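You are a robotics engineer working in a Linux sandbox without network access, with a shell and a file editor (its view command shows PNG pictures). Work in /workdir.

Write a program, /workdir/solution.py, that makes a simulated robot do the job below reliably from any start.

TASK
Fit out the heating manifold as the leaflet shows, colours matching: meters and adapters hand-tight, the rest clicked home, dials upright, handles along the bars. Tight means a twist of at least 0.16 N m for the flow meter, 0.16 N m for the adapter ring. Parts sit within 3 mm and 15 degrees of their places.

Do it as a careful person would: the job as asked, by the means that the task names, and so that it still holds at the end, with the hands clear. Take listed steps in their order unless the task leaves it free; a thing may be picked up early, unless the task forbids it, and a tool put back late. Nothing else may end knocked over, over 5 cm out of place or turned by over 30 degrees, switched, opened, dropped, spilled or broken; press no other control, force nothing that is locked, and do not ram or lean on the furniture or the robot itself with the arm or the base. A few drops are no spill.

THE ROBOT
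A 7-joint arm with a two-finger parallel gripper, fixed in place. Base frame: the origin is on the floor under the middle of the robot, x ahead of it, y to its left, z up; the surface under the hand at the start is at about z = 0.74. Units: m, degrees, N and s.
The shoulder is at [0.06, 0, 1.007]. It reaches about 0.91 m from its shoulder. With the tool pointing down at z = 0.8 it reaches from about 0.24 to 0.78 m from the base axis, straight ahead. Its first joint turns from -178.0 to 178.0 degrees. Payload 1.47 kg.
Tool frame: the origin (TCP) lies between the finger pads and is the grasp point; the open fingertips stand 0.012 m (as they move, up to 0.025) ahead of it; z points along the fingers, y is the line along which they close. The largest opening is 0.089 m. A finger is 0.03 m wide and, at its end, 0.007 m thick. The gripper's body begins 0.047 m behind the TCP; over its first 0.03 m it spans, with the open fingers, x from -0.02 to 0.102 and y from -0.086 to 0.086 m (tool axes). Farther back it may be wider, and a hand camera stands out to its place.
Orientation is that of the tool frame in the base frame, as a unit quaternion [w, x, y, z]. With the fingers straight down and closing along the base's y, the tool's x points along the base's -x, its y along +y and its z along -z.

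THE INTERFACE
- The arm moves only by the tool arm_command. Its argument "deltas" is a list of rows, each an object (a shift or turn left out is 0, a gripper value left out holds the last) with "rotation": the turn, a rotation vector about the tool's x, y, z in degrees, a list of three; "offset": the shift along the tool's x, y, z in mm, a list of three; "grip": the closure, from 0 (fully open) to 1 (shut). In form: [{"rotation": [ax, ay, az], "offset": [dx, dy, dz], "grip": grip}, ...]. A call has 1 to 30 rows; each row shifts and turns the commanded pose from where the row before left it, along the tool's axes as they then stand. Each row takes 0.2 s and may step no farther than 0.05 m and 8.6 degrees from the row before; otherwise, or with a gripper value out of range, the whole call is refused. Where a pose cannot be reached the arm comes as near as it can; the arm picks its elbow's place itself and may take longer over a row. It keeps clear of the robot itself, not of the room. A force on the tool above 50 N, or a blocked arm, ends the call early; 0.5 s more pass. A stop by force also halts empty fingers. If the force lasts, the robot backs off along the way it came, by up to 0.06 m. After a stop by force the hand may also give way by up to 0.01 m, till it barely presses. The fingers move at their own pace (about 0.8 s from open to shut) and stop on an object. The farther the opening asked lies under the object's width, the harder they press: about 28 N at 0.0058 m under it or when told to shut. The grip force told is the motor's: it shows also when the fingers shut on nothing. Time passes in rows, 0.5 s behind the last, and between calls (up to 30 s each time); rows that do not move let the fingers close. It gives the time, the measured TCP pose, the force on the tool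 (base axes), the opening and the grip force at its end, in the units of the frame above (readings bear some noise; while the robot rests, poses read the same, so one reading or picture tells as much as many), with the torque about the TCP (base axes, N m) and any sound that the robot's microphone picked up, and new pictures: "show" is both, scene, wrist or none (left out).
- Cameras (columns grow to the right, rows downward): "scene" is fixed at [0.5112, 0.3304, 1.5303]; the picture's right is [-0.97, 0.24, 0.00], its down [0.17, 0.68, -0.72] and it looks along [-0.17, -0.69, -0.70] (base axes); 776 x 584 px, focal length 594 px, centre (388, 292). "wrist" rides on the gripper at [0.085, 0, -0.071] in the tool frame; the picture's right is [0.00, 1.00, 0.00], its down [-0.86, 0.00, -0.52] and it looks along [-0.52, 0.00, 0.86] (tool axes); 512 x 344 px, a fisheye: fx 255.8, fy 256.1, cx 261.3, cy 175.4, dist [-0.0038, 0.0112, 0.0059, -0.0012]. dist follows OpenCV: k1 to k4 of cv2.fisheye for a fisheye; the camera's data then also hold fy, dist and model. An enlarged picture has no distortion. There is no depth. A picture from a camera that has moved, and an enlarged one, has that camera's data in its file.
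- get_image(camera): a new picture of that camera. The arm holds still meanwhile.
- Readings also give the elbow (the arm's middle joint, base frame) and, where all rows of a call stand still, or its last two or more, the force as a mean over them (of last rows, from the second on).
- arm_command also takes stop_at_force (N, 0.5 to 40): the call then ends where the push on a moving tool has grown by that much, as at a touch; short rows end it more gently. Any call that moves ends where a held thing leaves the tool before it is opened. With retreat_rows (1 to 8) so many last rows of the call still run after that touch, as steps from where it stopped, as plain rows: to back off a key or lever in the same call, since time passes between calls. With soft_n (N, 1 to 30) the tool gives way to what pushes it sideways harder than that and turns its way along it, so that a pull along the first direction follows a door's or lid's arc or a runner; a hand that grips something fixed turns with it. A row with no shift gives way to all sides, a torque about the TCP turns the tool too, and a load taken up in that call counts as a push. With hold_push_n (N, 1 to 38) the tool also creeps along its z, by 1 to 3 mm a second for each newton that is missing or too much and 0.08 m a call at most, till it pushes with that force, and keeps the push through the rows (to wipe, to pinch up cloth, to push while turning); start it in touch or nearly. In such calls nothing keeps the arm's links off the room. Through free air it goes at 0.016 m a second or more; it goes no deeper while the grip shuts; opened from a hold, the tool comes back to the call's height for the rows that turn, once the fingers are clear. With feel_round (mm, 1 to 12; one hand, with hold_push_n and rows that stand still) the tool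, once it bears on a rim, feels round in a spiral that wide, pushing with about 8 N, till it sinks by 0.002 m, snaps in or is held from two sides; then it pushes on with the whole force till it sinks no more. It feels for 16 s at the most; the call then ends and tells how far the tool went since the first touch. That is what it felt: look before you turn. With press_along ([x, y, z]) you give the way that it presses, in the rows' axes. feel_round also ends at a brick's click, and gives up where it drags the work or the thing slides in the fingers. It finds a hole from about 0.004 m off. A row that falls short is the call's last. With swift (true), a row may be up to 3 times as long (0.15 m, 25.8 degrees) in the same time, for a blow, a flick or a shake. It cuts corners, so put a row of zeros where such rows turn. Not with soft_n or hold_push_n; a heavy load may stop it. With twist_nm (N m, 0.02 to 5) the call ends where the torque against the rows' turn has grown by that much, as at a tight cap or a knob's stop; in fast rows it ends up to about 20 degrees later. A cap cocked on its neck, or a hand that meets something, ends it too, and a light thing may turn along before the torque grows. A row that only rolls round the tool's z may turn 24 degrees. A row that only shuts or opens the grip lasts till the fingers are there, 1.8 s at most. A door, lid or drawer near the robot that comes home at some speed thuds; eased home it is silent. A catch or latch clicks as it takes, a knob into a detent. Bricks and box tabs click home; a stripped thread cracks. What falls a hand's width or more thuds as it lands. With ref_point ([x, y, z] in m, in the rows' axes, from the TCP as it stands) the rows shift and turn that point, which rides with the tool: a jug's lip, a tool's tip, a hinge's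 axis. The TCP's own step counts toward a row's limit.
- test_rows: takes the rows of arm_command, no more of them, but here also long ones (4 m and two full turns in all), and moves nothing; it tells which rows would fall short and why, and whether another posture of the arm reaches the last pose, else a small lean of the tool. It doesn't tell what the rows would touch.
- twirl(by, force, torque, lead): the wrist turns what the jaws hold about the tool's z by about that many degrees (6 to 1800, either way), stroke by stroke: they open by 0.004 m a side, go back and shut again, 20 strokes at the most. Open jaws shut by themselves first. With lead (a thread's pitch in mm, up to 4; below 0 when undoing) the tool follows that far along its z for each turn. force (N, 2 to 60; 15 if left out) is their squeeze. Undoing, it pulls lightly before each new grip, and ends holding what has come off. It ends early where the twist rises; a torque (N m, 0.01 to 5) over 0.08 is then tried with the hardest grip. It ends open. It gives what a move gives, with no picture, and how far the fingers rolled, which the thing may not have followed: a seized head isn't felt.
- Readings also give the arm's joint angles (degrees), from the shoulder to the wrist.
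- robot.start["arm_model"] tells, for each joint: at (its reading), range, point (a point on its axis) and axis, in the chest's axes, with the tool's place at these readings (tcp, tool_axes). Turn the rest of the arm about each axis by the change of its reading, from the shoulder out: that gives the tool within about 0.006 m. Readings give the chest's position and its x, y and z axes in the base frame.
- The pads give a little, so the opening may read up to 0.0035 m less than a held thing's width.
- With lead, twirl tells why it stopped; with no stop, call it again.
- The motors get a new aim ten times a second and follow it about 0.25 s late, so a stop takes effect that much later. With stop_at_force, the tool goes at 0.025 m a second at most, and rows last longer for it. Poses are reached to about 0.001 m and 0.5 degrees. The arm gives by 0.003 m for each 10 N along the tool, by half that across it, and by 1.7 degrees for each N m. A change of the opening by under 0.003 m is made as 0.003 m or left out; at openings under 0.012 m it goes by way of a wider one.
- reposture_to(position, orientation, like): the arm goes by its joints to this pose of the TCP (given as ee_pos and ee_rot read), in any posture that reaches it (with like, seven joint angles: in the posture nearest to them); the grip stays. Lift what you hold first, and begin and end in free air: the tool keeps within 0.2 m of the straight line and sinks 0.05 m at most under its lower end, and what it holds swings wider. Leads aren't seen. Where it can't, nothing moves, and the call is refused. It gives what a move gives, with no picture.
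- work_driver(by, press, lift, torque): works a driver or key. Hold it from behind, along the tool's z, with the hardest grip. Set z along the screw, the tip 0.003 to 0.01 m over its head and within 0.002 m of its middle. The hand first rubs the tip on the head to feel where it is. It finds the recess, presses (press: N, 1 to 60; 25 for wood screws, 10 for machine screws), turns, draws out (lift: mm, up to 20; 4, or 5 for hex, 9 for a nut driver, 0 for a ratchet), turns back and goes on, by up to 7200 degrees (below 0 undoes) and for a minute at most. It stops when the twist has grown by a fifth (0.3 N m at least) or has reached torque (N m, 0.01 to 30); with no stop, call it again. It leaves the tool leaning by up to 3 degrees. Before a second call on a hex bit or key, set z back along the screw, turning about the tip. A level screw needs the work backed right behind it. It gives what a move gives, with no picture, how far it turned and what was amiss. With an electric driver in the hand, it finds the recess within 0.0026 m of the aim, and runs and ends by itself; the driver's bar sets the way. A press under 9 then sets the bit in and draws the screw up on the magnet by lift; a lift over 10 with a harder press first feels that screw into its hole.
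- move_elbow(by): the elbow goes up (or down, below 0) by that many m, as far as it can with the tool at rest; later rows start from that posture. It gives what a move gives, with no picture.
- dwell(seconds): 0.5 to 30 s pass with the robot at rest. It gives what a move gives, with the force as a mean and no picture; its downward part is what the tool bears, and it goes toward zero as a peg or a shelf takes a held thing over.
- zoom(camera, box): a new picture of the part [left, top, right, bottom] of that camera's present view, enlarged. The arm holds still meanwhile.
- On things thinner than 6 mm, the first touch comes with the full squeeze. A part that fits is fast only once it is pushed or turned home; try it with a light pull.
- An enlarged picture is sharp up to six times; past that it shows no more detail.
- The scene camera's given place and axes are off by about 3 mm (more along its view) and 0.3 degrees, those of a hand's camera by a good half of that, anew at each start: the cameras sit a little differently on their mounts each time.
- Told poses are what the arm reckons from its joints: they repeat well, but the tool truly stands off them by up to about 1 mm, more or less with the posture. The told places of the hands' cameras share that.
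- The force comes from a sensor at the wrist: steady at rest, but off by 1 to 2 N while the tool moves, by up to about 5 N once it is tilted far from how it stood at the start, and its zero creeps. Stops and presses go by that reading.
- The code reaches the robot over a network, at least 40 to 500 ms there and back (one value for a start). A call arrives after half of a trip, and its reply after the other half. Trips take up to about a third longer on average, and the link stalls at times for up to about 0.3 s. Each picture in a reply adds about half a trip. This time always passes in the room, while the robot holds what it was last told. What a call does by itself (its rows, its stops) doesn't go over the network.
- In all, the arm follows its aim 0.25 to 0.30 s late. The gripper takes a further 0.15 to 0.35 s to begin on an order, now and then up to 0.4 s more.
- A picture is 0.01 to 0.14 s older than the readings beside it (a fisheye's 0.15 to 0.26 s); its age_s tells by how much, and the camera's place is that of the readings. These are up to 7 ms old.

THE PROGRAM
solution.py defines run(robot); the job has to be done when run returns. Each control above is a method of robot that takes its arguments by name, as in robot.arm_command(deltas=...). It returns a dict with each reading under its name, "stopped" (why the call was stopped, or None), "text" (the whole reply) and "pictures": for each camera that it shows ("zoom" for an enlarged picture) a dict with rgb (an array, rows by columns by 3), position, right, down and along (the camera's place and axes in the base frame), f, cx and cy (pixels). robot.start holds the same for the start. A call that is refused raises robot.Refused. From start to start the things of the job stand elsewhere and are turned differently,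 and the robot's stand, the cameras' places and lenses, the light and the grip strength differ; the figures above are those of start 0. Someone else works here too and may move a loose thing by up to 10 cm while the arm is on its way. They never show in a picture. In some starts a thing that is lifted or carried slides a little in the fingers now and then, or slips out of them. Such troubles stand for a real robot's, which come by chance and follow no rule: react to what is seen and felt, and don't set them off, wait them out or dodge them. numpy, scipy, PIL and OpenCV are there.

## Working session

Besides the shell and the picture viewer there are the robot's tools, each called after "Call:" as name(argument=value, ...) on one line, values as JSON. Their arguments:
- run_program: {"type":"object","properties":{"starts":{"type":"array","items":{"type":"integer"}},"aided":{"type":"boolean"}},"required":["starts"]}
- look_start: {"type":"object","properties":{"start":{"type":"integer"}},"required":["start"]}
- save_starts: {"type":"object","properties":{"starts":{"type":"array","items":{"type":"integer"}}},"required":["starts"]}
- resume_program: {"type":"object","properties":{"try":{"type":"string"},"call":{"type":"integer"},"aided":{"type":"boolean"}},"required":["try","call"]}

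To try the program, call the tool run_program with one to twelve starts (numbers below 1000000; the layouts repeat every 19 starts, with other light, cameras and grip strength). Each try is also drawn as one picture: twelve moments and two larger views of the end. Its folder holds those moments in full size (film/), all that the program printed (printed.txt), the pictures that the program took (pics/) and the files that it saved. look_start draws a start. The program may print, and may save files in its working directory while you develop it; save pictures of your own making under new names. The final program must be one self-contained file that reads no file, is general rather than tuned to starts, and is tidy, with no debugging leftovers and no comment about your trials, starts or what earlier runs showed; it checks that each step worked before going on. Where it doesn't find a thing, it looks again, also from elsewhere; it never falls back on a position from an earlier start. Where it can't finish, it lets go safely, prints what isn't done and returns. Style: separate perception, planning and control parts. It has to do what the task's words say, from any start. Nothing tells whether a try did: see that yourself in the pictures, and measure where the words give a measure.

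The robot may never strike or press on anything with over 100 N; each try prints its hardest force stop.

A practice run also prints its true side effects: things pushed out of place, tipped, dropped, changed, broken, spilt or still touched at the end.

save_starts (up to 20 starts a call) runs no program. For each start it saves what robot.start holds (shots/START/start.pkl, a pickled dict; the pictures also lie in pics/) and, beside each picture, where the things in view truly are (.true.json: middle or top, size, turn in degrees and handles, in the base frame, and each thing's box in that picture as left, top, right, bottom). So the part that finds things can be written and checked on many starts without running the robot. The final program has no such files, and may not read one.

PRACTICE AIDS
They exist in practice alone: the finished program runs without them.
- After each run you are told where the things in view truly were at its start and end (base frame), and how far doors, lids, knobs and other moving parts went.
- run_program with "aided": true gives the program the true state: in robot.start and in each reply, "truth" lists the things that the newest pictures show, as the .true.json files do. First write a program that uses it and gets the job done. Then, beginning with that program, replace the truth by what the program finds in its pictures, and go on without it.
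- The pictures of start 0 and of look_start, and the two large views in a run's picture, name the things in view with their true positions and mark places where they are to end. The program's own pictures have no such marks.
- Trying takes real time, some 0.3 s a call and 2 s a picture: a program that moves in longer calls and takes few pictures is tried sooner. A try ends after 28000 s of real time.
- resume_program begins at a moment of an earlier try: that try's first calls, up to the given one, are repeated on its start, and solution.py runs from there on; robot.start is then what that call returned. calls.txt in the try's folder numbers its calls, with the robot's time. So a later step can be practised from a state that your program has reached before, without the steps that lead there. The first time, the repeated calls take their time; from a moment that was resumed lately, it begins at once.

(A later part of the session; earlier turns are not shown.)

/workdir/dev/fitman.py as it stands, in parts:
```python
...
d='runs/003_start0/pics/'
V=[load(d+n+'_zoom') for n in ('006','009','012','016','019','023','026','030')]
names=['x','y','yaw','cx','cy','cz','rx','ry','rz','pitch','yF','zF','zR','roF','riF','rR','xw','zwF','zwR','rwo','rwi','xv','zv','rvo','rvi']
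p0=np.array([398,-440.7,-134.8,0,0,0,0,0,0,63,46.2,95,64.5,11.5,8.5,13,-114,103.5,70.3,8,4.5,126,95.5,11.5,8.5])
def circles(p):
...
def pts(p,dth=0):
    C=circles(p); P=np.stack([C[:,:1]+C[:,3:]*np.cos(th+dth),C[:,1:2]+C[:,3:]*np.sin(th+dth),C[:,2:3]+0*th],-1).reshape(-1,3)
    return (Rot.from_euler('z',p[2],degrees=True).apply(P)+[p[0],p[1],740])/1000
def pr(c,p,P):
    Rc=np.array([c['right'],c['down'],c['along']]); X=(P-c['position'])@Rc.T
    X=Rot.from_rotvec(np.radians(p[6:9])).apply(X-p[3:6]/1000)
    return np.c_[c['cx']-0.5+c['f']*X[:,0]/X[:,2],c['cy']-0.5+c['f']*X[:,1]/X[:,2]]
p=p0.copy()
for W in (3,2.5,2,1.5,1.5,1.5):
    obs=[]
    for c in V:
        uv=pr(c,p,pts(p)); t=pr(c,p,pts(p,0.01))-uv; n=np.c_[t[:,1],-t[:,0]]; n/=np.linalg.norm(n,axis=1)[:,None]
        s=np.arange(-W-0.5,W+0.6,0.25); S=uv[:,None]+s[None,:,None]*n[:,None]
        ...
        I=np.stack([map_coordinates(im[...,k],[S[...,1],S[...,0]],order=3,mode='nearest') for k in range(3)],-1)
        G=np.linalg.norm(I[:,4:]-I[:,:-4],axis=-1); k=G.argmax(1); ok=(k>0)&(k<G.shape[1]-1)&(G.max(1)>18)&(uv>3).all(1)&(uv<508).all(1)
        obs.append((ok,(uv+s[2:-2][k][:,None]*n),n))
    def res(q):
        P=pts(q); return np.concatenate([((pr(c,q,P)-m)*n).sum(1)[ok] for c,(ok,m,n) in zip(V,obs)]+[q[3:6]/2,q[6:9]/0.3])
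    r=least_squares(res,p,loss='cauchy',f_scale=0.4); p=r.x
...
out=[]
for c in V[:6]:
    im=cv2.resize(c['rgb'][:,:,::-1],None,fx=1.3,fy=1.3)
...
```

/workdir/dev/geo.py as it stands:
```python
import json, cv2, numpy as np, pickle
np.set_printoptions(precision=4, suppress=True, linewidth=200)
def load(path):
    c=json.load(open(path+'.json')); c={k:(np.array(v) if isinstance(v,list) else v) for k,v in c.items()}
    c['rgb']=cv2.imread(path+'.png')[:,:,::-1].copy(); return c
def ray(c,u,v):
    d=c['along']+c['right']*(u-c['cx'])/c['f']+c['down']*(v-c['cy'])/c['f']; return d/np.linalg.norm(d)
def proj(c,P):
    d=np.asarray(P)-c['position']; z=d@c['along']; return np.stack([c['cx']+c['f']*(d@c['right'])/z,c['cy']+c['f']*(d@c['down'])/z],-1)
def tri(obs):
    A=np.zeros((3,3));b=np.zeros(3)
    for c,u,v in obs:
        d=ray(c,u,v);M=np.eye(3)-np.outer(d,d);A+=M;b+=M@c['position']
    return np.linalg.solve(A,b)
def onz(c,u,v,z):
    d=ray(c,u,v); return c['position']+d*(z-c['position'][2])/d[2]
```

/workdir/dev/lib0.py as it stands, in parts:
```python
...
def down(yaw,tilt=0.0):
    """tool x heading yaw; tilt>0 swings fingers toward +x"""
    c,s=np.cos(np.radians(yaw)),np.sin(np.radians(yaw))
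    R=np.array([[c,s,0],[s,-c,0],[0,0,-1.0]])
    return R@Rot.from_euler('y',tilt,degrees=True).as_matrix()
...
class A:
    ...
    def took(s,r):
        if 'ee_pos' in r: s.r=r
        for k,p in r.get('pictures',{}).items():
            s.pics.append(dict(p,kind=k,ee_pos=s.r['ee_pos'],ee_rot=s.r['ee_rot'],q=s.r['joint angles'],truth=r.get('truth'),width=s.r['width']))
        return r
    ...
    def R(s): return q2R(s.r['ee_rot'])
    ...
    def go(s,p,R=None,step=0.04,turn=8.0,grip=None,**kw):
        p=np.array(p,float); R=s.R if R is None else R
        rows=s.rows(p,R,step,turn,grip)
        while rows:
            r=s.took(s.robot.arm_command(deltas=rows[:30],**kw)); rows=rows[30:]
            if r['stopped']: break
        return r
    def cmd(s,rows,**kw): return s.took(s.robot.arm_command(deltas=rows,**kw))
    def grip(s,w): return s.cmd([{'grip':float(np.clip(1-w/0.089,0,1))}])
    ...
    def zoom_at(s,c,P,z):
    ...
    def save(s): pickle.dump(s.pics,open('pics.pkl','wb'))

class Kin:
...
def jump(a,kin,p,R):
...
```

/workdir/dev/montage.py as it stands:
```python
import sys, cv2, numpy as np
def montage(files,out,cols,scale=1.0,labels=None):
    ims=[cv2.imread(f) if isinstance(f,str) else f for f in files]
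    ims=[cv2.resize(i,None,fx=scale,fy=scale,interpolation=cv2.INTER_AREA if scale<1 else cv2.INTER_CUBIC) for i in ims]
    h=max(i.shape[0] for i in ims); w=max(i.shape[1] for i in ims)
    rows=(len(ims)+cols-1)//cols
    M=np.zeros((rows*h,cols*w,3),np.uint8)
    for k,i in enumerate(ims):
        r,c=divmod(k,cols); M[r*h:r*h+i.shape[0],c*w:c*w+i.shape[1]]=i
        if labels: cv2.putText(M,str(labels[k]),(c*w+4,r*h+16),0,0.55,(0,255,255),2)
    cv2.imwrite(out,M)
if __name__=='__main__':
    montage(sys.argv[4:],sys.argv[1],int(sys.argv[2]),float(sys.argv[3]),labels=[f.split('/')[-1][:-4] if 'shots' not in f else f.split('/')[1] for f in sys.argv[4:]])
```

Call:
run_program(starts=[0])

```text
start 0: the program ran to its end; ended at 45 s after 43 calls; force stops 0; side effects: none; picture: runs/005_start0/film.png
truly, at the start (base frame, m): flow meter middle [0.196, -0.77, 0.752], turned 109.0 degrees; locking collar middle [0.281, -0.748, 0.748], turned 11.0 degrees; adapter ring middle [0.216, -0.391, 0.749], turned 58.0 degrees; green actuator middle [0.636, -0.408, 0.765], turned -110.0 degrees; flow meter middle [0.486, -0.498, 0.757], turned -14.0 degrees; locking collar middle [0.235, -0.713, 0.748], turned 142.0 degrees; adapter ring middle [0.091, -0.542, 0.749], turned -93.0 degrees; orange actuator middle [0.463, -0.036, 0.765], turned 33.0 degrees; flow meter middle [0.236, -0.529, 0.752], turned 43.0 degrees; locking collar middle [0.152, -0.425, 0.748], turned -159.0 degrees; adapter ring middle [0.048, -0.686, 0.749], turned 25.0 degrees; purple actuator middle [0.688, -0.229, 0.765], turned -58.0 degrees; air vent middle [0.567, -0.453, 0.756], turned -2.0 degrees; red thermometer middle [0.591, -0.081, 0.756], turned -60.0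 degrees; red valve handle middle [0.432, -0.259, 0.749], turned -159.0 degrees; blue thermometer middle [0.738, -0.163, 0.756], turned -171.0 degrees
truly, at the end (base frame, m): flow meter middle [0.196, -0.77, 0.752], turned 109.0 degrees; locking collar middle [0.281, -0.748, 0.748], turned 11.0 degrees; adapter ring middle [0.216, -0.391, 0.749], turned 58.0 degrees; green actuator middle [0.636, -0.408, 0.765], turned -110.0 degrees; flow meter middle [0.486, -0.498, 0.757], turned -14.0 degrees; locking collar middle [0.235, -0.713, 0.748], turned 142.0 degrees; adapter ring middle [0.091, -0.542, 0.749], turned -93.0 degrees; orange actuator middle [0.463, -0.036, 0.765], turned 33.0 degrees; flow meter middle [0.236, -0.529, 0.752], turned 43.0 degrees; locking collar middle [0.152, -0.425, 0.748], turned -159.0 degrees; adapter ring middle [0.048, -0.686, 0.749], turned 25.0 degrees; purple actuator middle [0.688, -0.229, 0.765], turned -58.0 degrees; air vent middle [0.567, -0.453, 0.756], turned -2.0 degrees; red thermometer middle [0.591, -0.081, 0.756], turned -60.0 degrees; red valve handle middle [0.432, -0.259, 0.749], turned -159.0 degrees; blue thermometer middle [0.738, -0.163, 0.756], turned -171.0 degrees
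jump dt 3.1 dq [-8.7 -0.   8.6 -0.1  1.3  0.4 -0.9] q [-54.  -4.  -0. 125.   7.  34. -13.] err [0.1 0.6 0. ] None
jump dt 2.8 dq [ 0.4  0.2 -0.4 -0.2  0.4  0.2 -0.2] q [-58.  17.   0.  89.  -0.  73.  77.] err [ 0.1 -0.  -0.4] None
jump dt 4.3 dq [-0.9 -0.1  1.   0.1 -0.3  0.  -0. ] q [-48.  15.   0.  93.  -0.  72. -92.] err [-0.3  0.  -0.4] None
jump dt 2.6 dq [ 0.4 -0.2 -1.8  0.6  1.5 -0.3 -0.6] q [-51.  53.  -0.  31.  -1. 106.  -6.] err [-0.5  0.  -0.6] None
jump dt 2.2 dq [ 1.4 -0.2 -2.6  0.6  1.6 -0.4 -0.7] q [-77.  39.   0.  57.  -0.  85.  58.] err [-0.6  0.1 -0.7] None
jump dt 2.6 dq [ 0.4  0.1 -0.6  0.   0.1 -0.   0.1] q [-74.  27.  -0.  78.   5.  67. -30.] err [-0.  -0.4 -1.1] None
jump dt 2.4 dq [-0.2  0.1  0.4 -0.  -0.4  0.1  0.1] q [ -63.   21.    0.   86.  -10.   71. -105.] err [-0.2 -0.3  0.1] None
real 28.39427089691162
```

```bash
cd /workdir; d=$(ls -d runs/* | tail -1); python3 dev/montage.py view/m.png 5 0.75 $d/pics/*zoom.png
```

```text
(no output)
```

View /workdir/view/m.png

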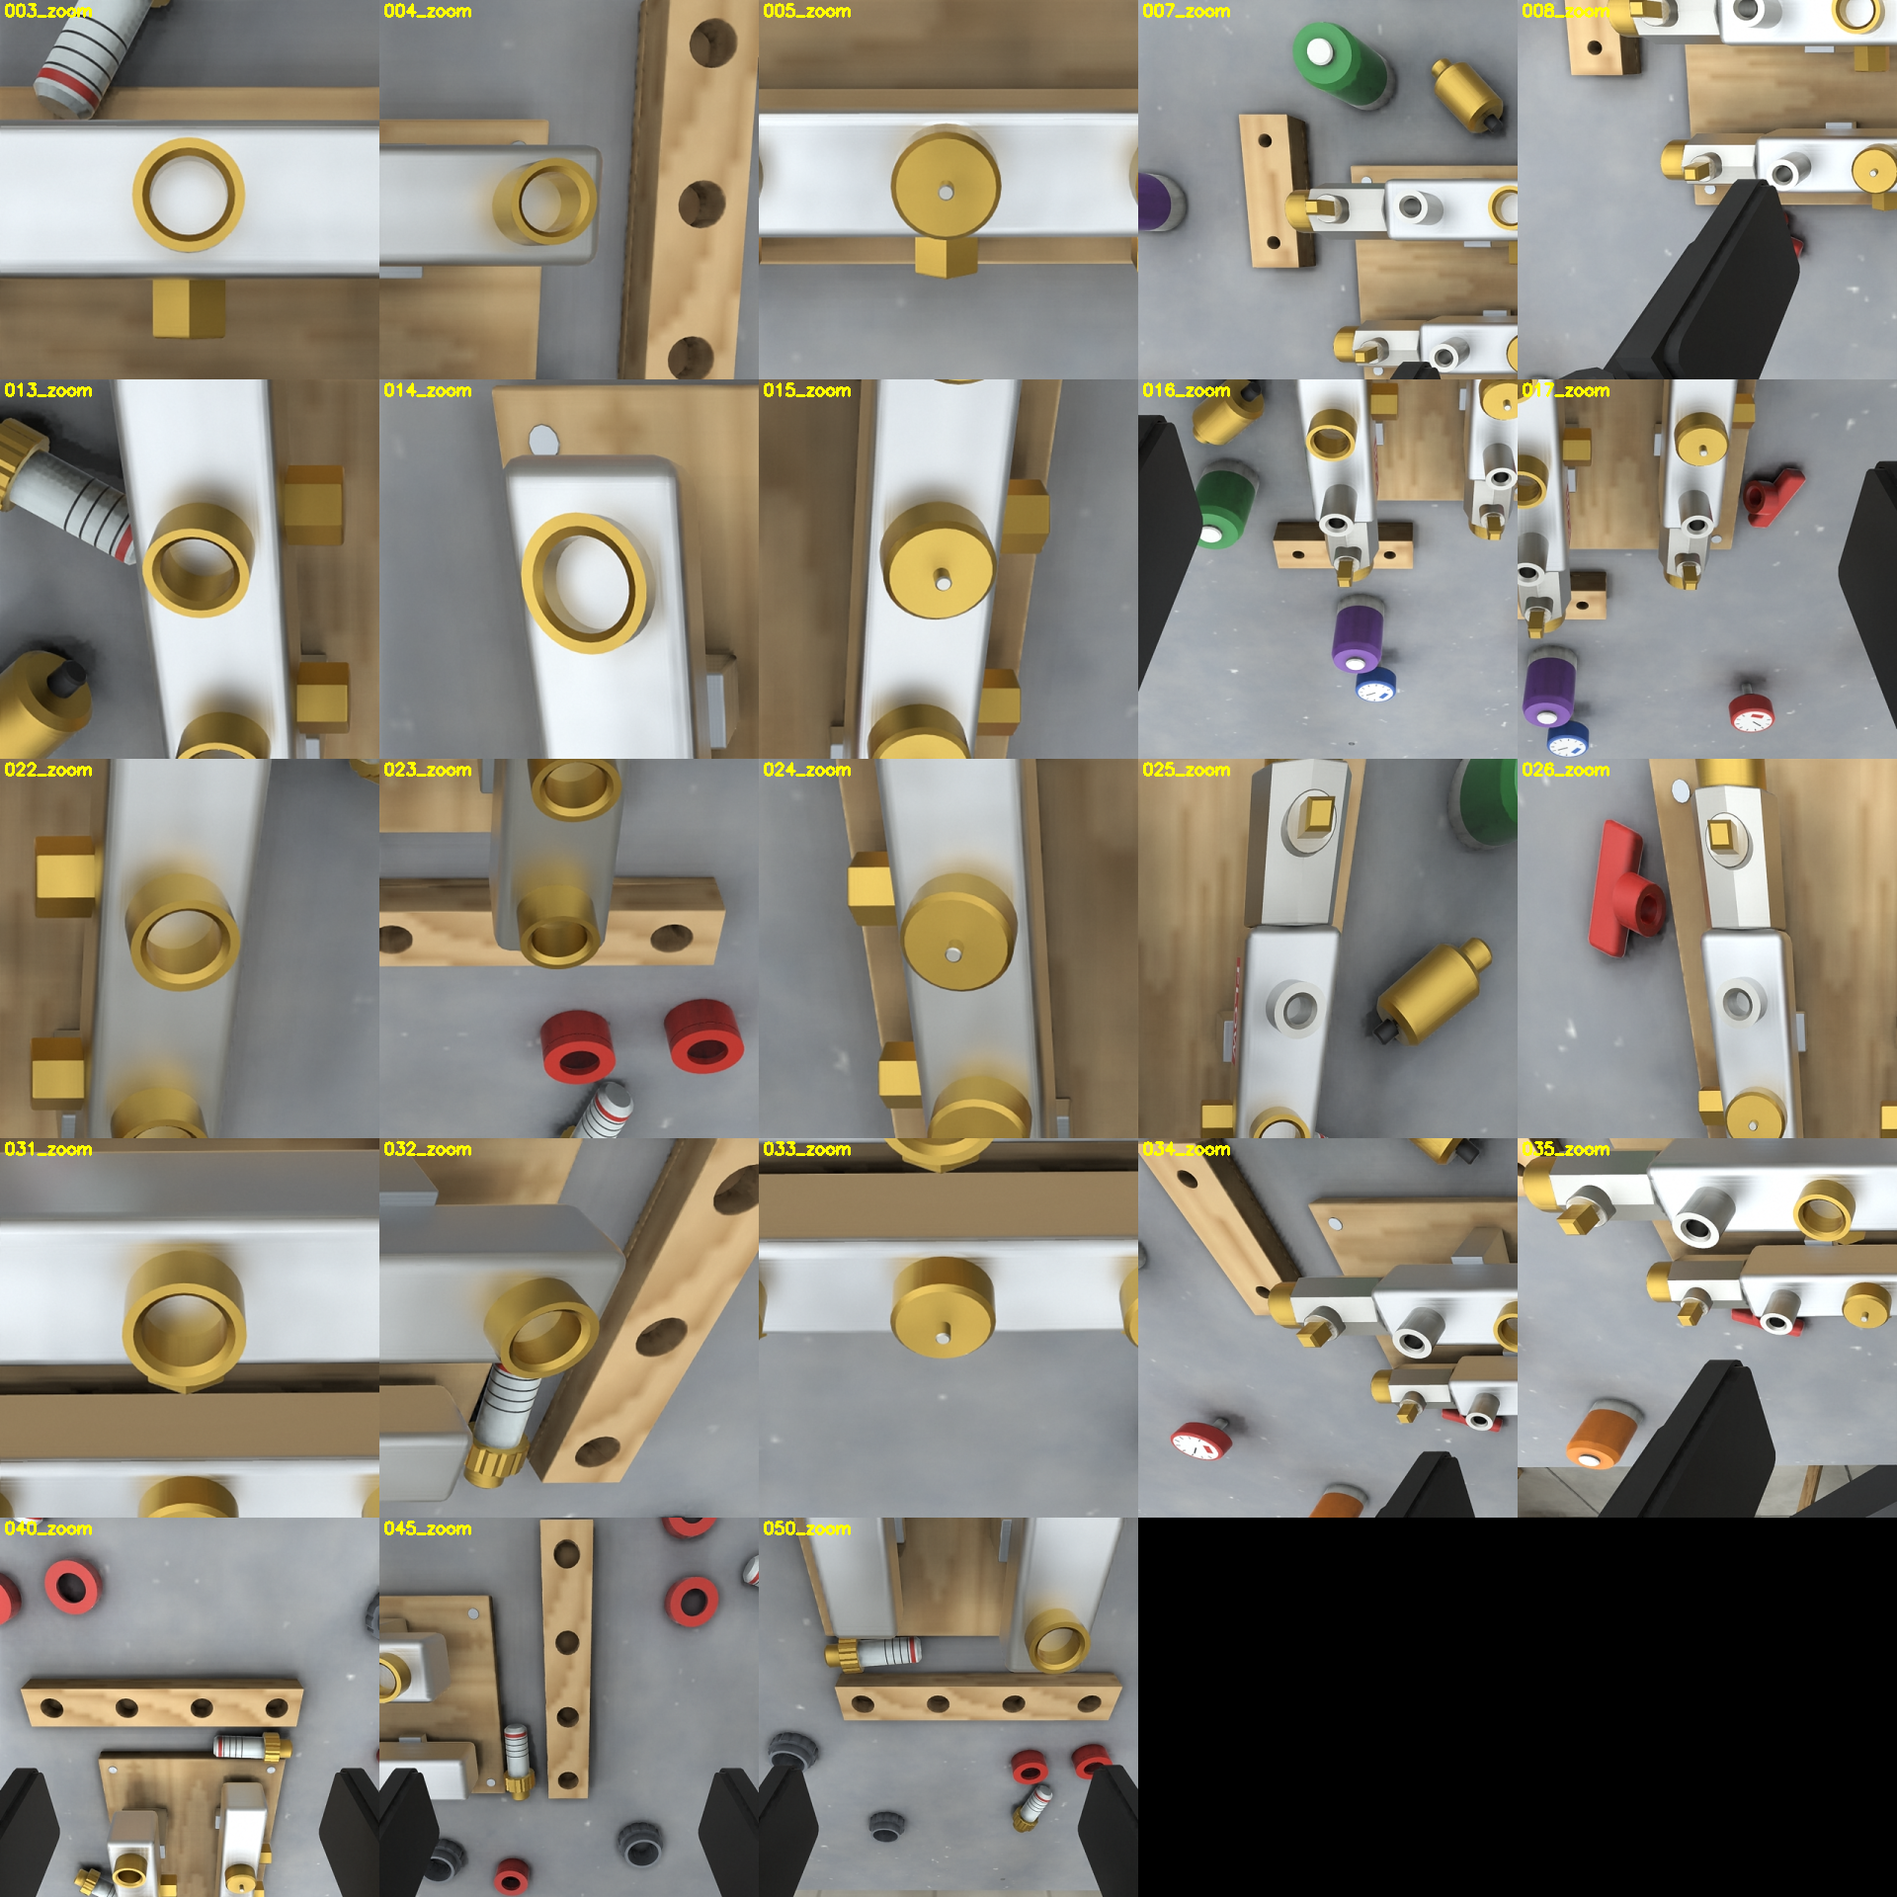

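```bash
cd /workdir; python3 - <<'E'
import sys; sys.path.insert(0,'dev')
from geo import *
from scipy.spatial.transform import Rotation as Rot
M=Rot.from_euler('z',-134.83,degrees=True).as_matrix(); O=np.array([0.3979,-0.441,0.74])
L=lambda p:np.round((p-O)@M*1000,1)
d='runs/005_start0/pics/'
names=[3,4,5,7,8,13,14,15,16,17,22,23,24,25,26,31,32,33,34,35,40,45,50]
def o(u,v):
    k=int(v//384)*5+int(u//384); return (load(d+'%03d_zoom'%names[k]),(u%384)/0.75,(v%384)/0.75)
for u in (134,144,151,231,238,248): print(L(onz(*o(u,197),0.835)))
for u in (902,905,950,965,1010,1013): print(L(onz(*o(u,190),0.804)))
print('rack4',[L(tri([o(*a),o(*b),o(*c)])) for a,b,c in (((52,1728),(573,1572),(1102,1724)),((128,1728),(574,1662),(1026,1724)),((204,1728),(574,1738),(949,1724)),((280,1728),(574,1802),(873,1724)))])
print('rack4 corners',L(tri([o(32,1747),o(1136,1707)])),L(tri([o(298,1747),o(845,1707),o(555,1819)])),L(tri([o(306,1709),o(853,1741),o(595,1819)])),L(tri([o(22,1709),o(1124,1741)])))
print('rack2',L(tri([o(1280,142),o(1314,561),o(1201,1193)])),L(tri([o(1289,245),o(1406,561),o(1278,1307)])))
print('rack2 corners',[L(onz(*o(*a),0.758)) for a in ((1254,115),(1302,116),(1267,270),(1315,270))])
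print('board', L(tri([o(101,1774),o(496,1615)])), [L(onz(*o(*a),0.752)) for a in ((101,1774),(496,1615),(499,391),(1325,1218),(1367,167))])
print('stemF',L(tri([o(1328,209),o(1336,821),o(1327,1353),o(1594,1237)])))
print('stemR',L(tri([o(1716,175),o(1741,842),o(1710,1333),o(1710,591)])))
print('wellF',L(tri([o(1429,209),o(1316,1020),o(1432,1358),o(1353,529)])))
print('wellR',L(tri([o(1806,176),o(1759,1013),o(1799,1338),o(1718,531)])))
print('pin',L(tri([o(957,195),o(955,590),o(965,966),o(954,1354)])))
print('bar F y edges',[L(onz(*o(50,v),0.822)) for v in (122,282)], 'R',[L(onz(*o(820,v),0.791)) for v in (114,240)])
print('bar F end',L(onz(*o(608,205),0.820)),'R end',L(onz(*o(483,1780),0.788)),'left end', L(onz(*o(1401,210),0.82)),'cap',L(onz(*o(1301,212),0.81)),L(onz(*o(1681,160),0.78)))
print('hex outlets',[L(onz(*o(*a),0.81)) for a in ((155,342),(228,342))],[L(onz(*o(*a),0.78)) for a in ((927,277),(989,277))])
E
```

```text
[-12.8  46.   95. ]
[-10.6  46.   95. ]
[-9.1 46.  95. ]
[ 8.1 46.  95. ]
[ 9.7 46.  95. ]
[11.8 46.  95. ]
[-14.6 -45.8  64. ]
[-13.9 -45.8  64. ]
[ -2.4 -45.8  64. ]
[  1.4 -45.8  64. ]
[ 12.8 -45.9  64. ]
[ 13.6 -45.9  64. ]
rack4 [array([219.9, 110.5,  15.7]), array([219.9,  50.9,  15.8]), array([219.6,  -9.1,  15.9]), array([219.2, -68.6,  16. ])]
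rack4 corners [202.8 130.   16.7] [202.  -85.7  16.7] [236.8 -86.5  16.7] [237.  130.4  16.9]
rack2 [-261.9  101.3   14.7] [-262.5   27.7   14.2]
rack2 corners [array([-276. ,  119.1,   18. ]), array([-242.3,  118.4,   18. ]), array([-277. ,    9.5,   18. ]), array([-242. ,    9.4,   18. ])]
board [161.7  83.5  -0.6] [array([171.7,  79.2,  12. ]), array([164.5,  84. ,  12. ]), array([168.6,  82.5,  12. ]), array([-201. ,   85.7,   12. ]), array([-202.6,   84.2,   12. ])]
stemF [-170.8   46.8   97.2]
stemR [-170.1  -45.9   64.8]
wellF [-115.6   46.6  101.4]
wellR [-115.9  -46.2   68.2]
pin [ -0.6 -46.1  67.2]
bar F y edges [array([-32.3,  63.7,  82. ]), array([-32.9,  27.8,  82. ])] R [array([-36.8, -28.7,  51. ]), array([-37.3, -62.8,  51. ])]
bar F end [149.7  46.8  80. ] R end [152.6 -28.5  48. ] left end [-142.3   47.8   80. ] cap [-208.3   47.5   70. ] [-205.5  -42.9   40. ]
hex outlets [array([-9.3, 13.4, 70. ]), array([ 8.3, 13.3, 70. ])] [array([ -9.1, -77. ,  40. ]), array([  8.2, -77.1,  40. ])]
```

```bash
cd /workdir; python3 - <<'E'
import re
s=open('dev/fitman.py').read()
s=s.replace("V=[load(d+n+'_zoom') for n in ('006','009','012','016','019','023','026','030')]","V=[load('runs/005_start0/pics/%03d_zoom'%n) for n in [3,4,5,7,8,13,14,15,16,17,22,23,24,25,26,31,32,33,34,35]]+[load(d+n+'_zoom') for n in ('006','009','012','016','019','023','026','030')]")
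s=s.replace("p0=np.array([398,-440.7,-134.8,0,0,0,0,0,0,63,46.2,95,64.5,11.5,8.5,13,-114,103.5,70.3,8,4.5,126,95.5,11.5,8.5])","p0=np.array([398.3,-440.7,-134.83,0,0,0,0,0,0,63,46.0,95,64,12.3,10.1,13.3,-115.2,101.4,68.2,8,5,126,95,12.3,10.1])")
s=s.replace("for W in (3,2.5,2,1.5,1.5,1.5):","for W0 in (1.2,1.0,0.8,0.7,0.6,0.6):")
s=s.replace("        uv=pr(c,p,pts(p)); t=","        W=max(1.25,round(W0*c['f']/250*4)/4);uv=pr(c,p,pts(p)); t=")
s=s.replace("(uv<508).all(1)","(uv<508).all(1)&(np.abs(np.sin(0))<1)")
s=s.replace("for c in V[:6]:","for c in [V[i] for i in (0,5,7,13,15,17)]:")
open('dev/fitman.py','w').write(s)
E
time python3 dev/fitman.py
```

```text
0.7383245190907752 6084
0.5281017877777786 6043
0.4285439916280509 5936
0.32268430314023844 5814
0.2924635029919361 5939
0.271324721369058 6053
{'x': 398.1, 'y': -440.93, 'yaw': -134.91, 'cx': 0.26, 'cy': 0.1, 'cz': 7.14, 'rx': -0.04, 'ry': 0.03, 'rz': 0.03, 'pitch': 61.89, 'yF': 44.93, 'zF': 95.31, 'zR': 63.32, 'roF': 11.99, 'riF': 9.81, 'rR': 12.59, 'xw': -111.89, 'zwF': 101.45, 'zwR': 69.42, 'rwo': 7.52, 'rwi': 4.35, 'xv': 123.68, 'zv': 94.0, 'rvo': 12.01, 'rvi': 8.33}
92 1.69; 60 0.42; 48 0.25; 123 0.2; 142 0.02; 113 1.94; 75 0.49; 64 0.7; 282 0.29; 251 0.4; 102 0.95; 141 0.26; 56 0.33; 74 0.32; 66 0.13; 89 0.52; 58 0.87; 75 0.78; 192 0.23; 283 0.21; 506 0.23; 288 0.26; 404 0.32; 188 0.23; 607 0.21; 474 0.29; 562 0.49; 632 0.48; 
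real	0m8.552s
user	0m13.797s
sys	0m0.120s
```

View /workdir/view/m.png

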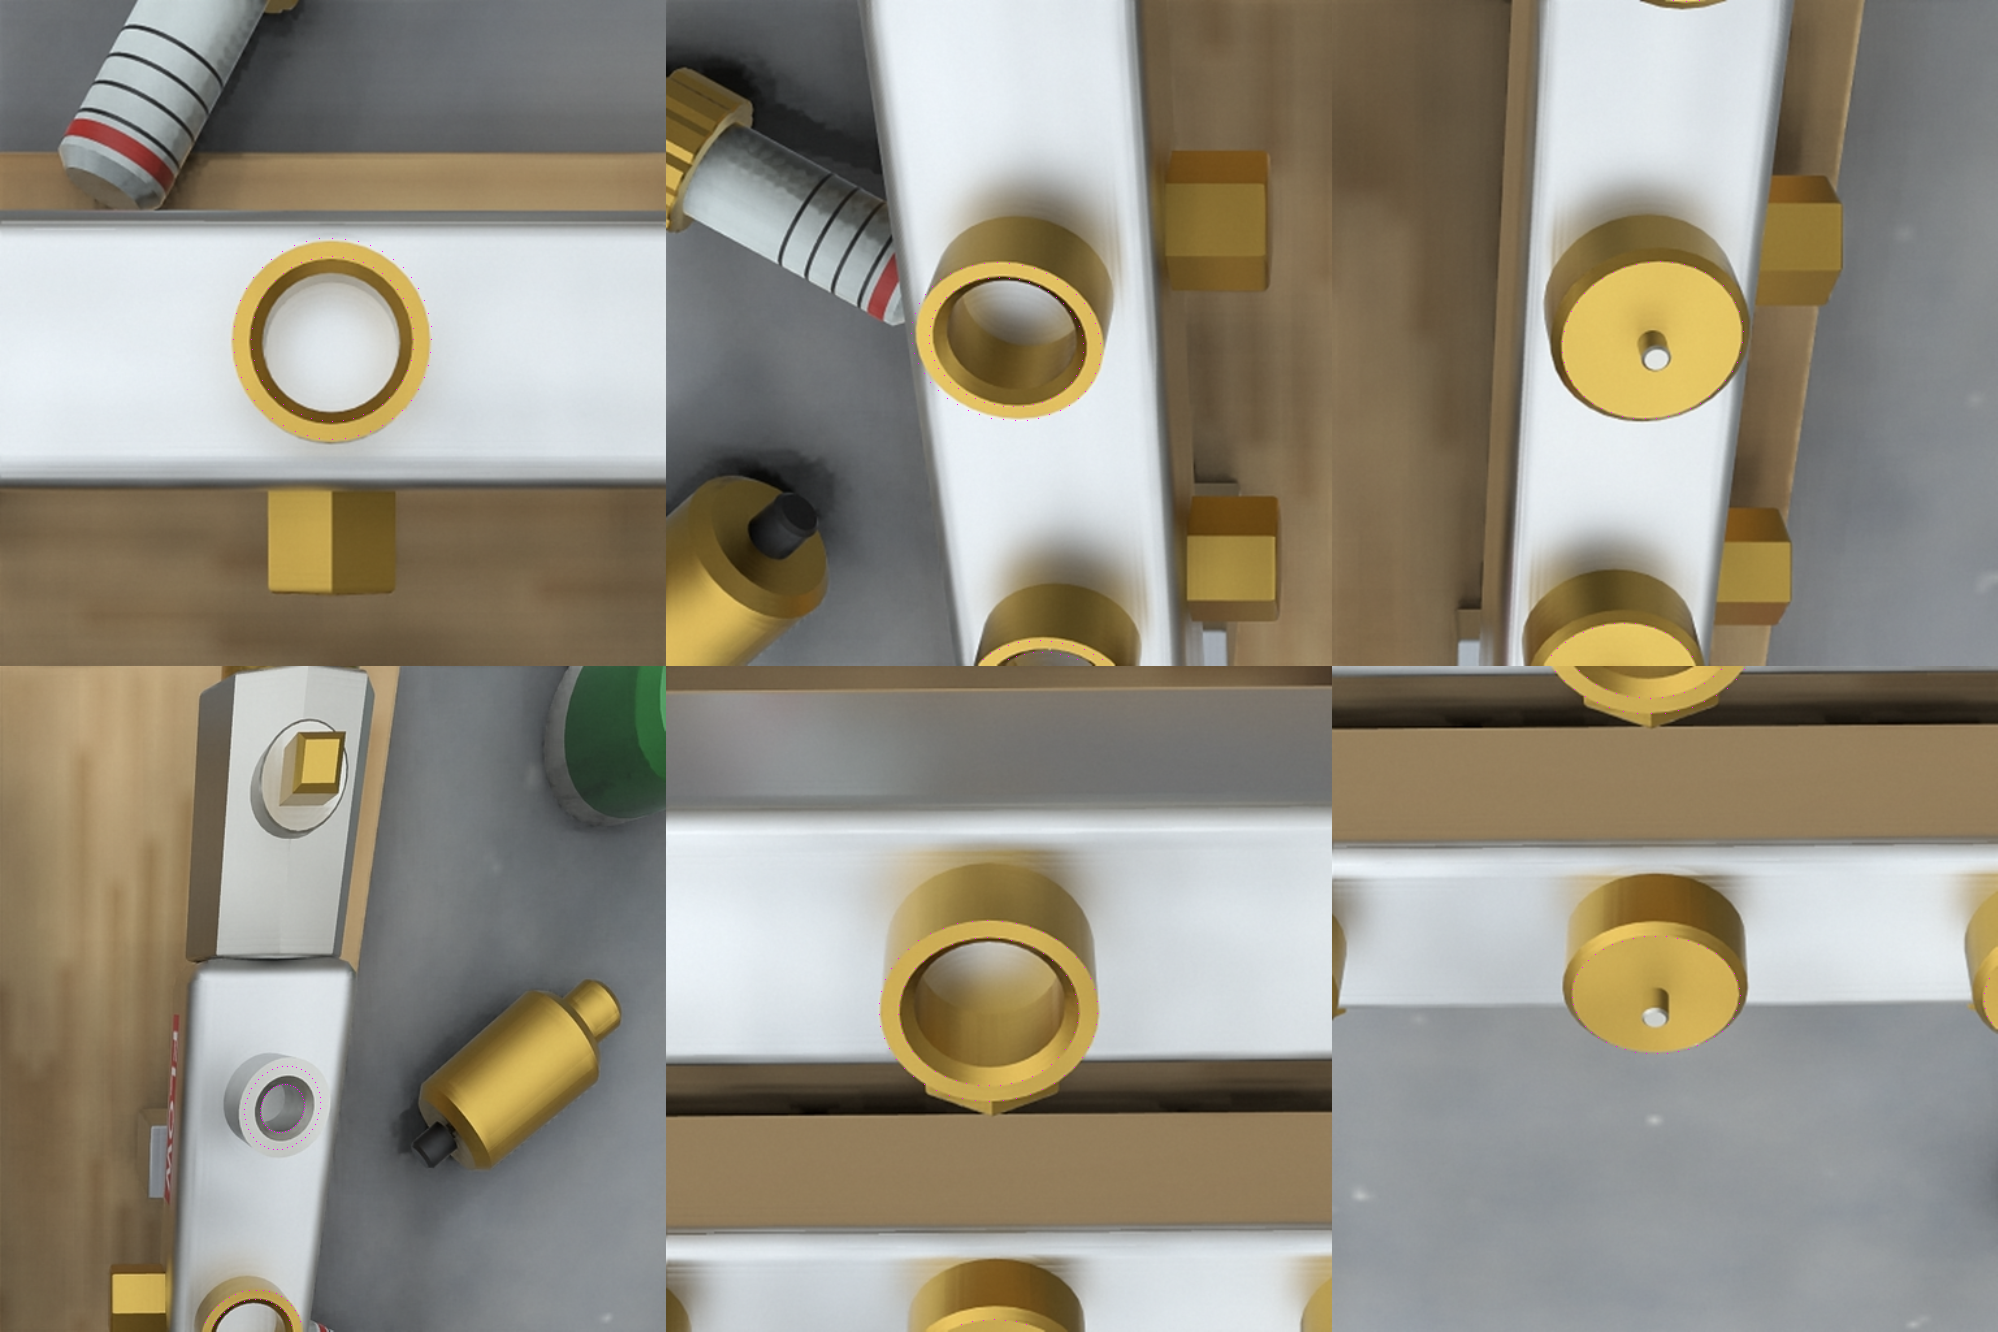

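```bash
cd /workdir; python3 - <<'E'
s=open('dev/fitman.py').read()
s=s.replace("'rvo','rvi']","'rvo','rvi','fs']")
s=s.replace("p0=np.array([398.3,-440.7,-134.83,0,0,0,0,0,0,63,46.0,95,64,12.3,10.1,13.3,-115.2,101.4,68.2,8,5,126,95,12.3,10.1])","p0=np.array([398.1,-440.9,-134.9,0.2,0,6,0,0,0,62,45.0,95,63.3,12,9.8,12.6,-112,101.4,69.4,8.5,5.3,124,95,12,9.8,0])")
s=s.replace("return np.c_[c['cx']-0.5+c['f']*X[:,0]/X[:,2],c['cy']-0.5+c['f']*X[:,1]/X[:,2]]","f=c['f']*(1+p[-1]/100);return np.c_[c['cx']-0.5+f*X[:,0]/X[:,2],c['cy']-0.5+f*X[:,1]/X[:,2]]")
s=s.replace("[q[3:6]/2,q[6:9]/0.3]","[q[3:6]/20,q[6:9]/0.3]").replace("(1.2,1.0,0.8,0.7,0.6,0.6)","(0.8,0.7,0.6,0.6,0.5,0.5,0.5)")
s=s.replace("for c,(ok,m,n) in zip(V,obs)]+","/max(1,c['f']/700) for c,(ok,m,n) in zip(V,obs)]+")
open('dev/fitman.py','w').write(s)
E
time python3 dev/fitman.py; python3 - <<'E'
import pickle,numpy as np
from scipy.spatial.transform import Rotation as Rot
for s in range(19):
    d=pickle.load(open(f'/workdir/shots/{s}/start.pkl','rb')); w=d['pictures']['wrist']; q=d['ee_rot']; R=Rot.from_quat([*q[1:],q[0]]).as_matrix()
    print(s,np.round(R.T@(w['position']-d['ee_pos'])*1000,1),np.round(R.T@w['along'],3),np.round(R.T@w['right'],3),w['f'],w['cx'],w['cy'],w['dist'][0])
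E
```

```text
0.2956287381835289 5870
0.2832037806471319 6127
0.26117815205663164 6106
0.25611532814034726 6139
0.2553465107039171 6119
0.2555499962251382 6165
0.25207498296384906 6201
{'x': 398.07, 'y': -440.94, 'yaw': -134.92, 'cx': 0.51, 'cy': 0.06, 'cz': 7.02, 'rx': -0.03, 'ry': 0.08, 'rz': 0.03, 'pitch': 61.9, 'yF': 44.92, 'zF': 95.3, 'zR': 63.38, 'roF': 11.99, 'riF': 9.81, 'rR': 12.6, 'xw': -111.9, 'zwF': 101.5, 'zwR': 69.51, 'rwo': 8.45, 'rwi': 4.34, 'xv': 123.67, 'zv': 95.51, 'rvo': 11.98, 'rvi': 9.82, 'fs': 0.06}
91 1.5; 80 0.23; 48 0.26; 175 0.17; 190 0.08; 101 1.74; 96 0.25; 63 0.76; 250 0.26; 220 0.49; 100 1.0; 148 0.25; 57 0.5; 83 0.52; 66 0.25; 92 0.51; 82 0.79; 76 0.99; 162 0.24; 251 0.24; 566 0.24; 290 0.25; 431 0.42; 209 0.22; 610 0.03; 509 0.26; 536 0.49; 613 0.5; 0 [ 85.5   0.1 -70.4] [-0.516 -0.002  0.856] [-0.001  1.     0.001] 255.8 261.3 175.4 -0.0038
1 [ 85.2   0.  -70.2] [-0.518  0.001  0.856] [-0.     1.    -0.001] 255.8 261.3 175.4 -0.0038
2 [ 85.6  -0.5 -70.6] [-0.516 -0.001  0.857] [-0.001  1.     0.   ] 255.8 261.3 175.4 -0.0038
3 [ 84.7   0.4 -70.4] [-0.518  0.001  0.856] [-0.     1.    -0.001] 255.8 261.3 175.4 -0.0038
4 [ 84.9   0.5 -70.4] [-0.517 -0.001  0.856] [-0.001  1.    -0.   ] 255.8 261.3 175.4 -0.0038
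5 [ 85.1   0.2 -70.5] [-0.516 -0.001  0.856] [-0.     1.     0.001] 255.8 261.3 175.4 -0.0038
6 [ 85.6   0.5 -70.2] [-0.518  0.     0.855] [0. 1. 0.] 255.8 261.3 175.4 -0.0038
7 [ 85.   -0.6 -70.6] [-0.517  0.001  0.856] [ 0.001  1.    -0.   ] 255.8 261.3 175.4 -0.0038
8 [ 85.1   0.3 -70.7] [-0.517 -0.001  0.856] [-0.001  1.     0.001] 255.8 261.3 175.4 -0.0038
9 [ 85.5   0.3 -70.4] [-0.516  0.     0.856] [0.001 1.    0.001] 255.8 261.3 175.4 -0.0038
10 [ 85.5  -0.3 -70.3] [-0.519 -0.001  0.855] [0.    1.    0.002] 255.8 261.3 175.4 -0.0038
11 [ 85.5   0.6 -70.5] [-0.52  -0.     0.854] [-0.  1.  0.] 255.8 261.3 175.4 -0.0038
12 [ 85.2  -0.3 -70.4] [-0.518 -0.001  0.856] [-0.001  1.     0.   ] 255.8 261.3 175.4 -0.0038
13 [ 85.4   0.3 -70.4] [-0.518  0.     0.855] [-0.001  1.    -0.   ] 255.8 261.3 175.4 -0.0038
14 [ 84.8   0.1 -70.5] [-0.517  0.     0.856] [0.001 1.    0.   ] 255.8 261.3 175.4 -0.0038
15 [ 85.3  -0.4 -70.4] [-0.516 -0.001  0.857] [-0.     1.     0.001] 255.8 261.3 175.4 -0.0038
16 [ 85.1  -0.5 -70.2] [-0.517  0.001  0.856] [-0.001  1.    -0.002] 255.8 261.3 175.4 -0.0038
17 [ 85.1  -0.1 -70.8] [-0.517  0.     0.856] [-0.     1.    -0.001] 255.8 261.3 175.4 -0.0038
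18 [ 85.    0.1 -70.5] [-0.516  0.     0.857] [-0.001  1.    -0.001] 255.8 261.3 175.4 -0.0038
real	0m7.232s
user	0m10.535s
sys	0m0.136s
```

```bash
cd /workdir; cat >> dev/geo.py <<'E'
from scipy.spatial.transform import Rotation as Rot
def load0(path):
    c=load(path)
    if c['rgb'].shape[1]==512:
        Rc=np.array([c['right'],c['down'],c['along']]); c['position']=c['position']+np.array([0.4,0.06,7.0])@Rc/1000
        Rc=Rot.from_rotvec(np.radians([-0.03,0.06,0.03])).as_matrix()@Rc; c['right'],c['down'],c['along']=Rc
    c['cx']-=0.5;c['cy']-=0.5
    return c
def ortho(c,O,U,V,ur,vr,res=0.1,grid=5):
    """resample on plane O+u*U+v*V (mm) with a grid"""
    u=np.arange(ur[0],ur[1],res);v=np.arange(vr[1],vr[0],-res)
    P=np.array(O)+(u[None,:,None]*np.array(U)+v[:,None,None]*np.array(V))/1000
    uv=proj(c,P).astype(np.float32); im=cv2.remap(c['rgb'][:,:,::-1].copy(),uv[...,0],uv[...,1],cv2.INTER_CUBIC)
    ov=im.copy()
    for x in range(int(np.ceil(ur[0]/grid))*grid,int(ur[1]),grid):
        k=int(round((x-ur[0])/res)); cv2.line(ov,(k,0),(k,9999),(255,255,0),1)
        if x%(2*grid)==0: cv2.putText(im,str(x),(k+2,12),0,0.45,(0,0,0),1);cv2.putText(ov,str(x),(k+2,12),0,0.45,(0,0,0),1)
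    for y in range(int(np.ceil(vr[0]/grid))*grid,int(vr[1]),grid):
        k=int(round((vr[1]-y)/res)); cv2.line(ov,(0,k),(9999,k),(255,255,0),1)
        if y%(2*grid)==0: cv2.putText(im,str(y),(2,k-2),0,0.45,(0,0,0),1);cv2.putText(ov,str(y),(2,k-2),0,0.45,(0,0,0),1)
    return cv2.addWeighted(im,0.7,ov,0.3,0)
E
python3 - <<'E'
import sys; sys.path.insert(0,'dev')
from geo import *; from montage import montage
d='runs/004_start0/pics/'
out=[]
def ax(c,a,b,z0,z1):
    A=onz(c,a[0]/0.9,a[1]/0.9,z0);B=onz(c,b[0]/0.9,b[1]/0.9,z1);V=(B-A)/np.linalg.norm(B-A);U=np.cross(V,[0,0,1]);U/=np.linalg.norm(U);print((A+B)/2,np.linalg.norm(B-A),np.degrees(np.arctan2(V[1],V[0])));return A,U,V
c=load0(d+'004_zoom'); out.append(ortho(c,*ax(c,(238,327),(225,128),0.7552,0.7485),(-30,30),(-5,70)))
c=load0(d+'009_zoom'); out.append(ortho(c,*ax(c,(634-461,173),(747-461,288),0.756,0.756),(-30,30),(-5,70)))
c=load0(d+'014_zoom'); out.append(ortho(c,*ax(c,(1168-922,186),(1136-922,275),0.7535,0.745),(-30,30),(-5,70)))
for n,P in (('037',[0.591,-0.081,0.74]),('042',[0.463,-0.036,0.74]),('047',[0.216,-0.391,0.74]),('052',[0.152,-0.425,0.74])):
    c=load0(d+n+'_zoom'); U=np.cross(np.array(P)-c['position'],[0,0,1]);U/=np.linalg.norm(U); out.append(ortho(c,P,U,[0,0,1],(-30,30),(-15,60)))
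c=load0(d+'024_zoom'); out.append(ortho(c,[0.591,-0.081,0.772],[1,0,0],[0,1,0],(-30,30),(-30,30)))
montage(out,'view/m.png',4,0.8)
E
```

```text
[ 0.2364 -0.5302  0.7519] 0.06545484128183446 -43.42044035671796
[ 0.5653 -0.4523  0.756 ] 0.05742956234403118 177.57386234444607
[ 0.4315 -0.2591  0.7492] 0.029024241574178686 113.17870150872892
```

View /workdir/view/m.png

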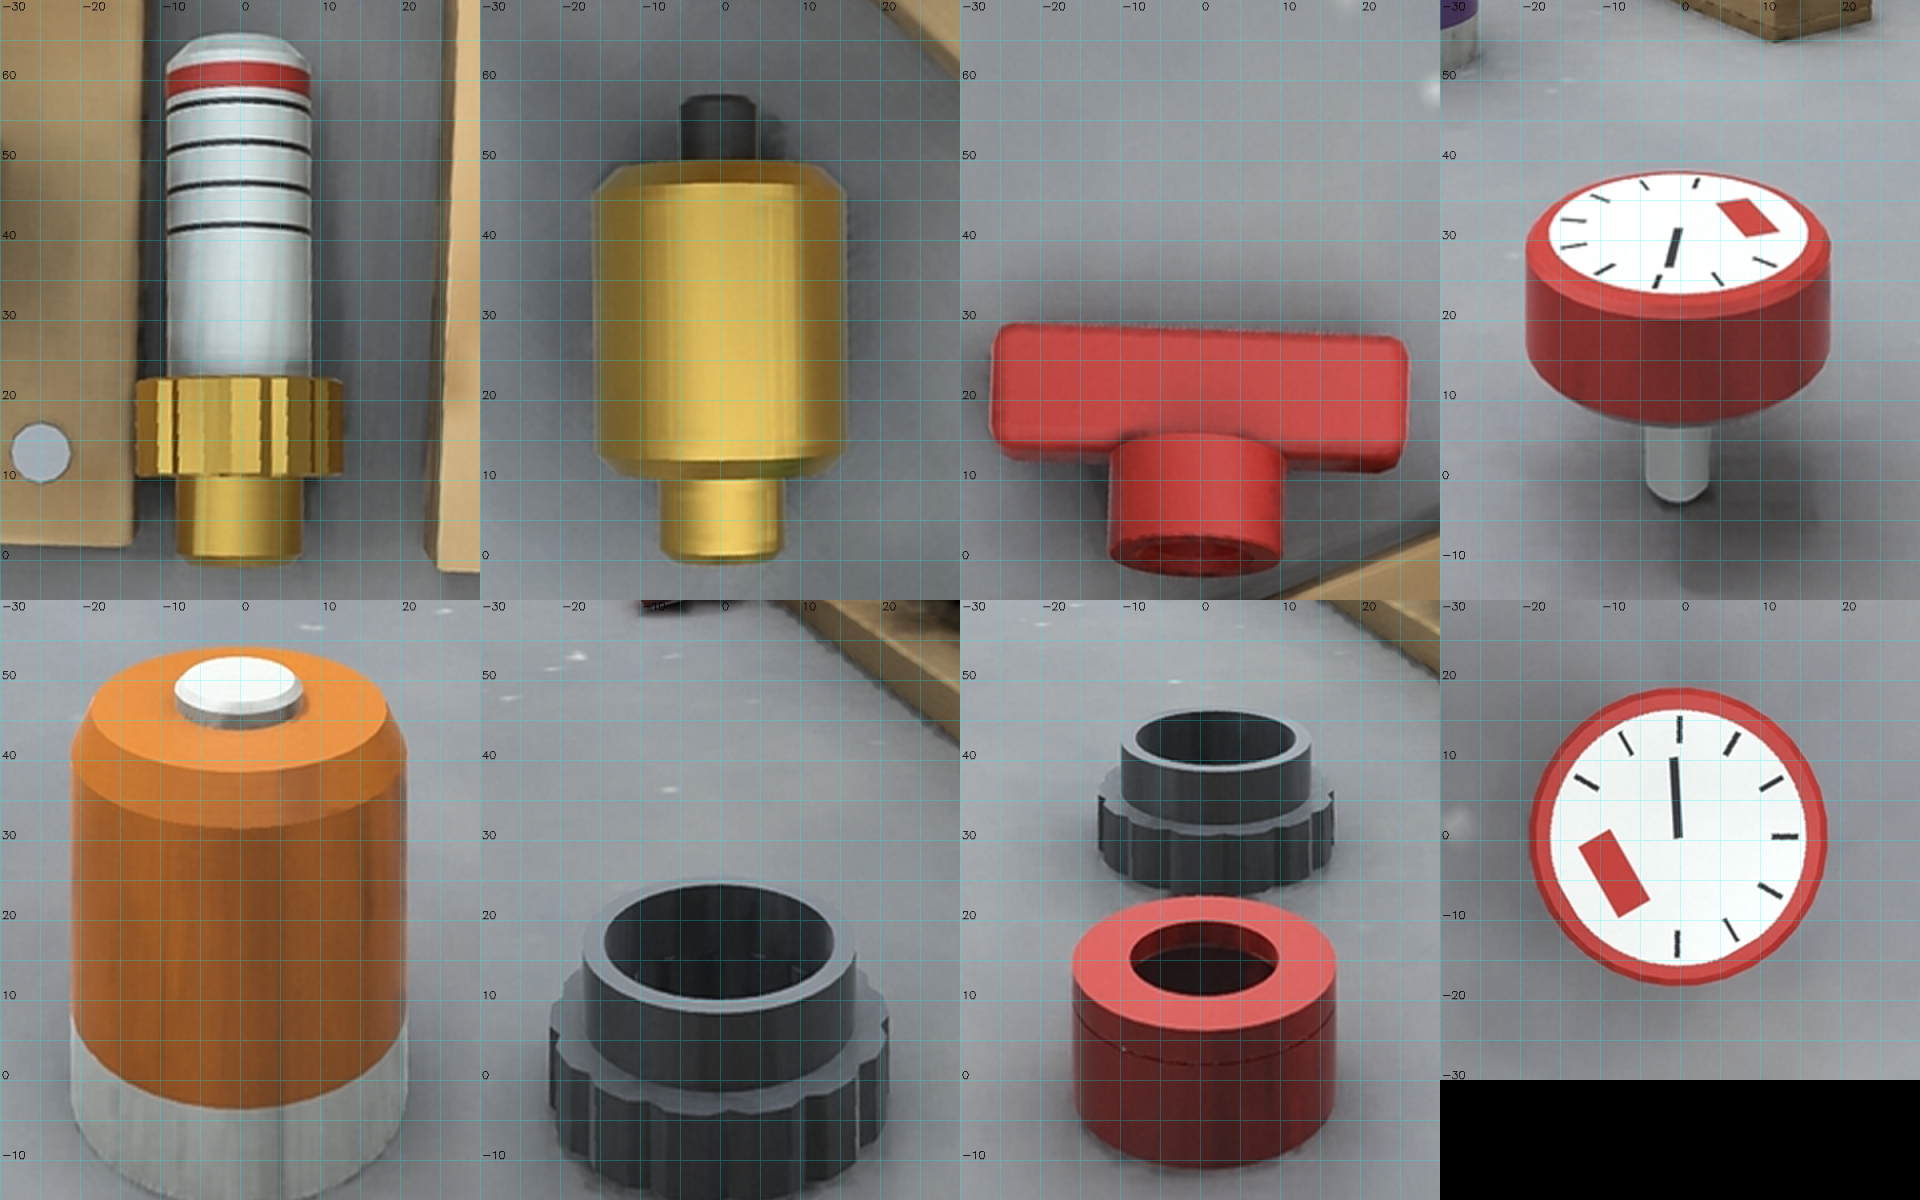

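```bash
cd /workdir; cat >> dev/lib0.py <<'E'
MM=Rot.from_euler('z',-134.92,degrees=True).as_matrix(); MO=np.array([0.39807,-0.44094,0.74])
def Wd(*p): return MO+MM@np.array(p)/1000
def tip(w): return 0.059098+0.061-0.15+np.sqrt(0.0549**2-(w/2-0.009)**2)
def brief(r):
    L=[l for l in r['text'].split('\n') if not l.startswith(('chest','elbow','joint','ee_rot'))]
    print('   ',' | '.join(L))
def tr(r,name,near):
    T=[t for t in r.get('truth',[]) if t['name']==name]
    if T:
        t=min(T,key=lambda t:np.linalg.norm(np.array(t['centre'])-near)); print('   truth',name,np.round((np.array(t['centre'])-MO)@MM*1000,1),t['yaw'],t['tilt'],t['centre'])
E
cat > dev/e4.py <<'E'
def run(robot):
    a=A(robot); t0=time.time(); kin=Kin(robot.start)
    R=down(-45)
    P=np.array([0.216,-0.391,0.74+0.002+tip(0.041)])
    jump(a,kin,P+[0,0,0.2],R); print(a.p-P); a.cmd([{}]*3); print(a.p-P)
    a.go(P+[0,0,0.05],R,grip=1-0.06/0.089); print(a.p-P); a.cmd([{}]*3); print(a.p-P)
    a.go(P+[0,0,0.05],R); print(a.p-P); a.go(P+[0,0,0.05],R); print(a.p-P)
    a.go(P,R); print(a.p-P);
    brief(a.grip(0)); a.zoom_at('wrist',a.p,3)
    brief(a.go(P+[0,0,0.12])); r=a.zoom_at('wrist',a.p+[0,0,-0.015],3); tr(r,'adapter ring',a.p)
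    Q=Wd(0,-45,63)+[0,0,P[2]-0.74]
    a.go(Q+[0,0,0.06],R); a.go(Q+[0,0,0.01],R); print(a.p-Q); r=a.zoom_at('wrist',Wd(0,-45,70),3); tr(r,'adapter ring',a.p)
    brief(a.go(Q+[0,0,-0.015],R,step=0.002,stop_at_force=6)); print(a.p-Q); r=a.zoom_at('wrist',Wd(0,-45,70),3); tr(r,'adapter ring',a.p)
    brief(a.cmd([{}]*3)); print(a.p-Q)
    for i in range(3):
        brief(a.took(robot.twirl(by=360,force=20,torque=0.25,lead=1.5))); print(a.p-Q); r=a.zoom_at('wrist',Wd(0,-45,70),3); tr(r,'adapter ring',a.p)
    a.save(); print('real',time.time()-t0)
E
cat dev/lib0.py dev/e4.py > solution.py
```

```text
(no output)
```

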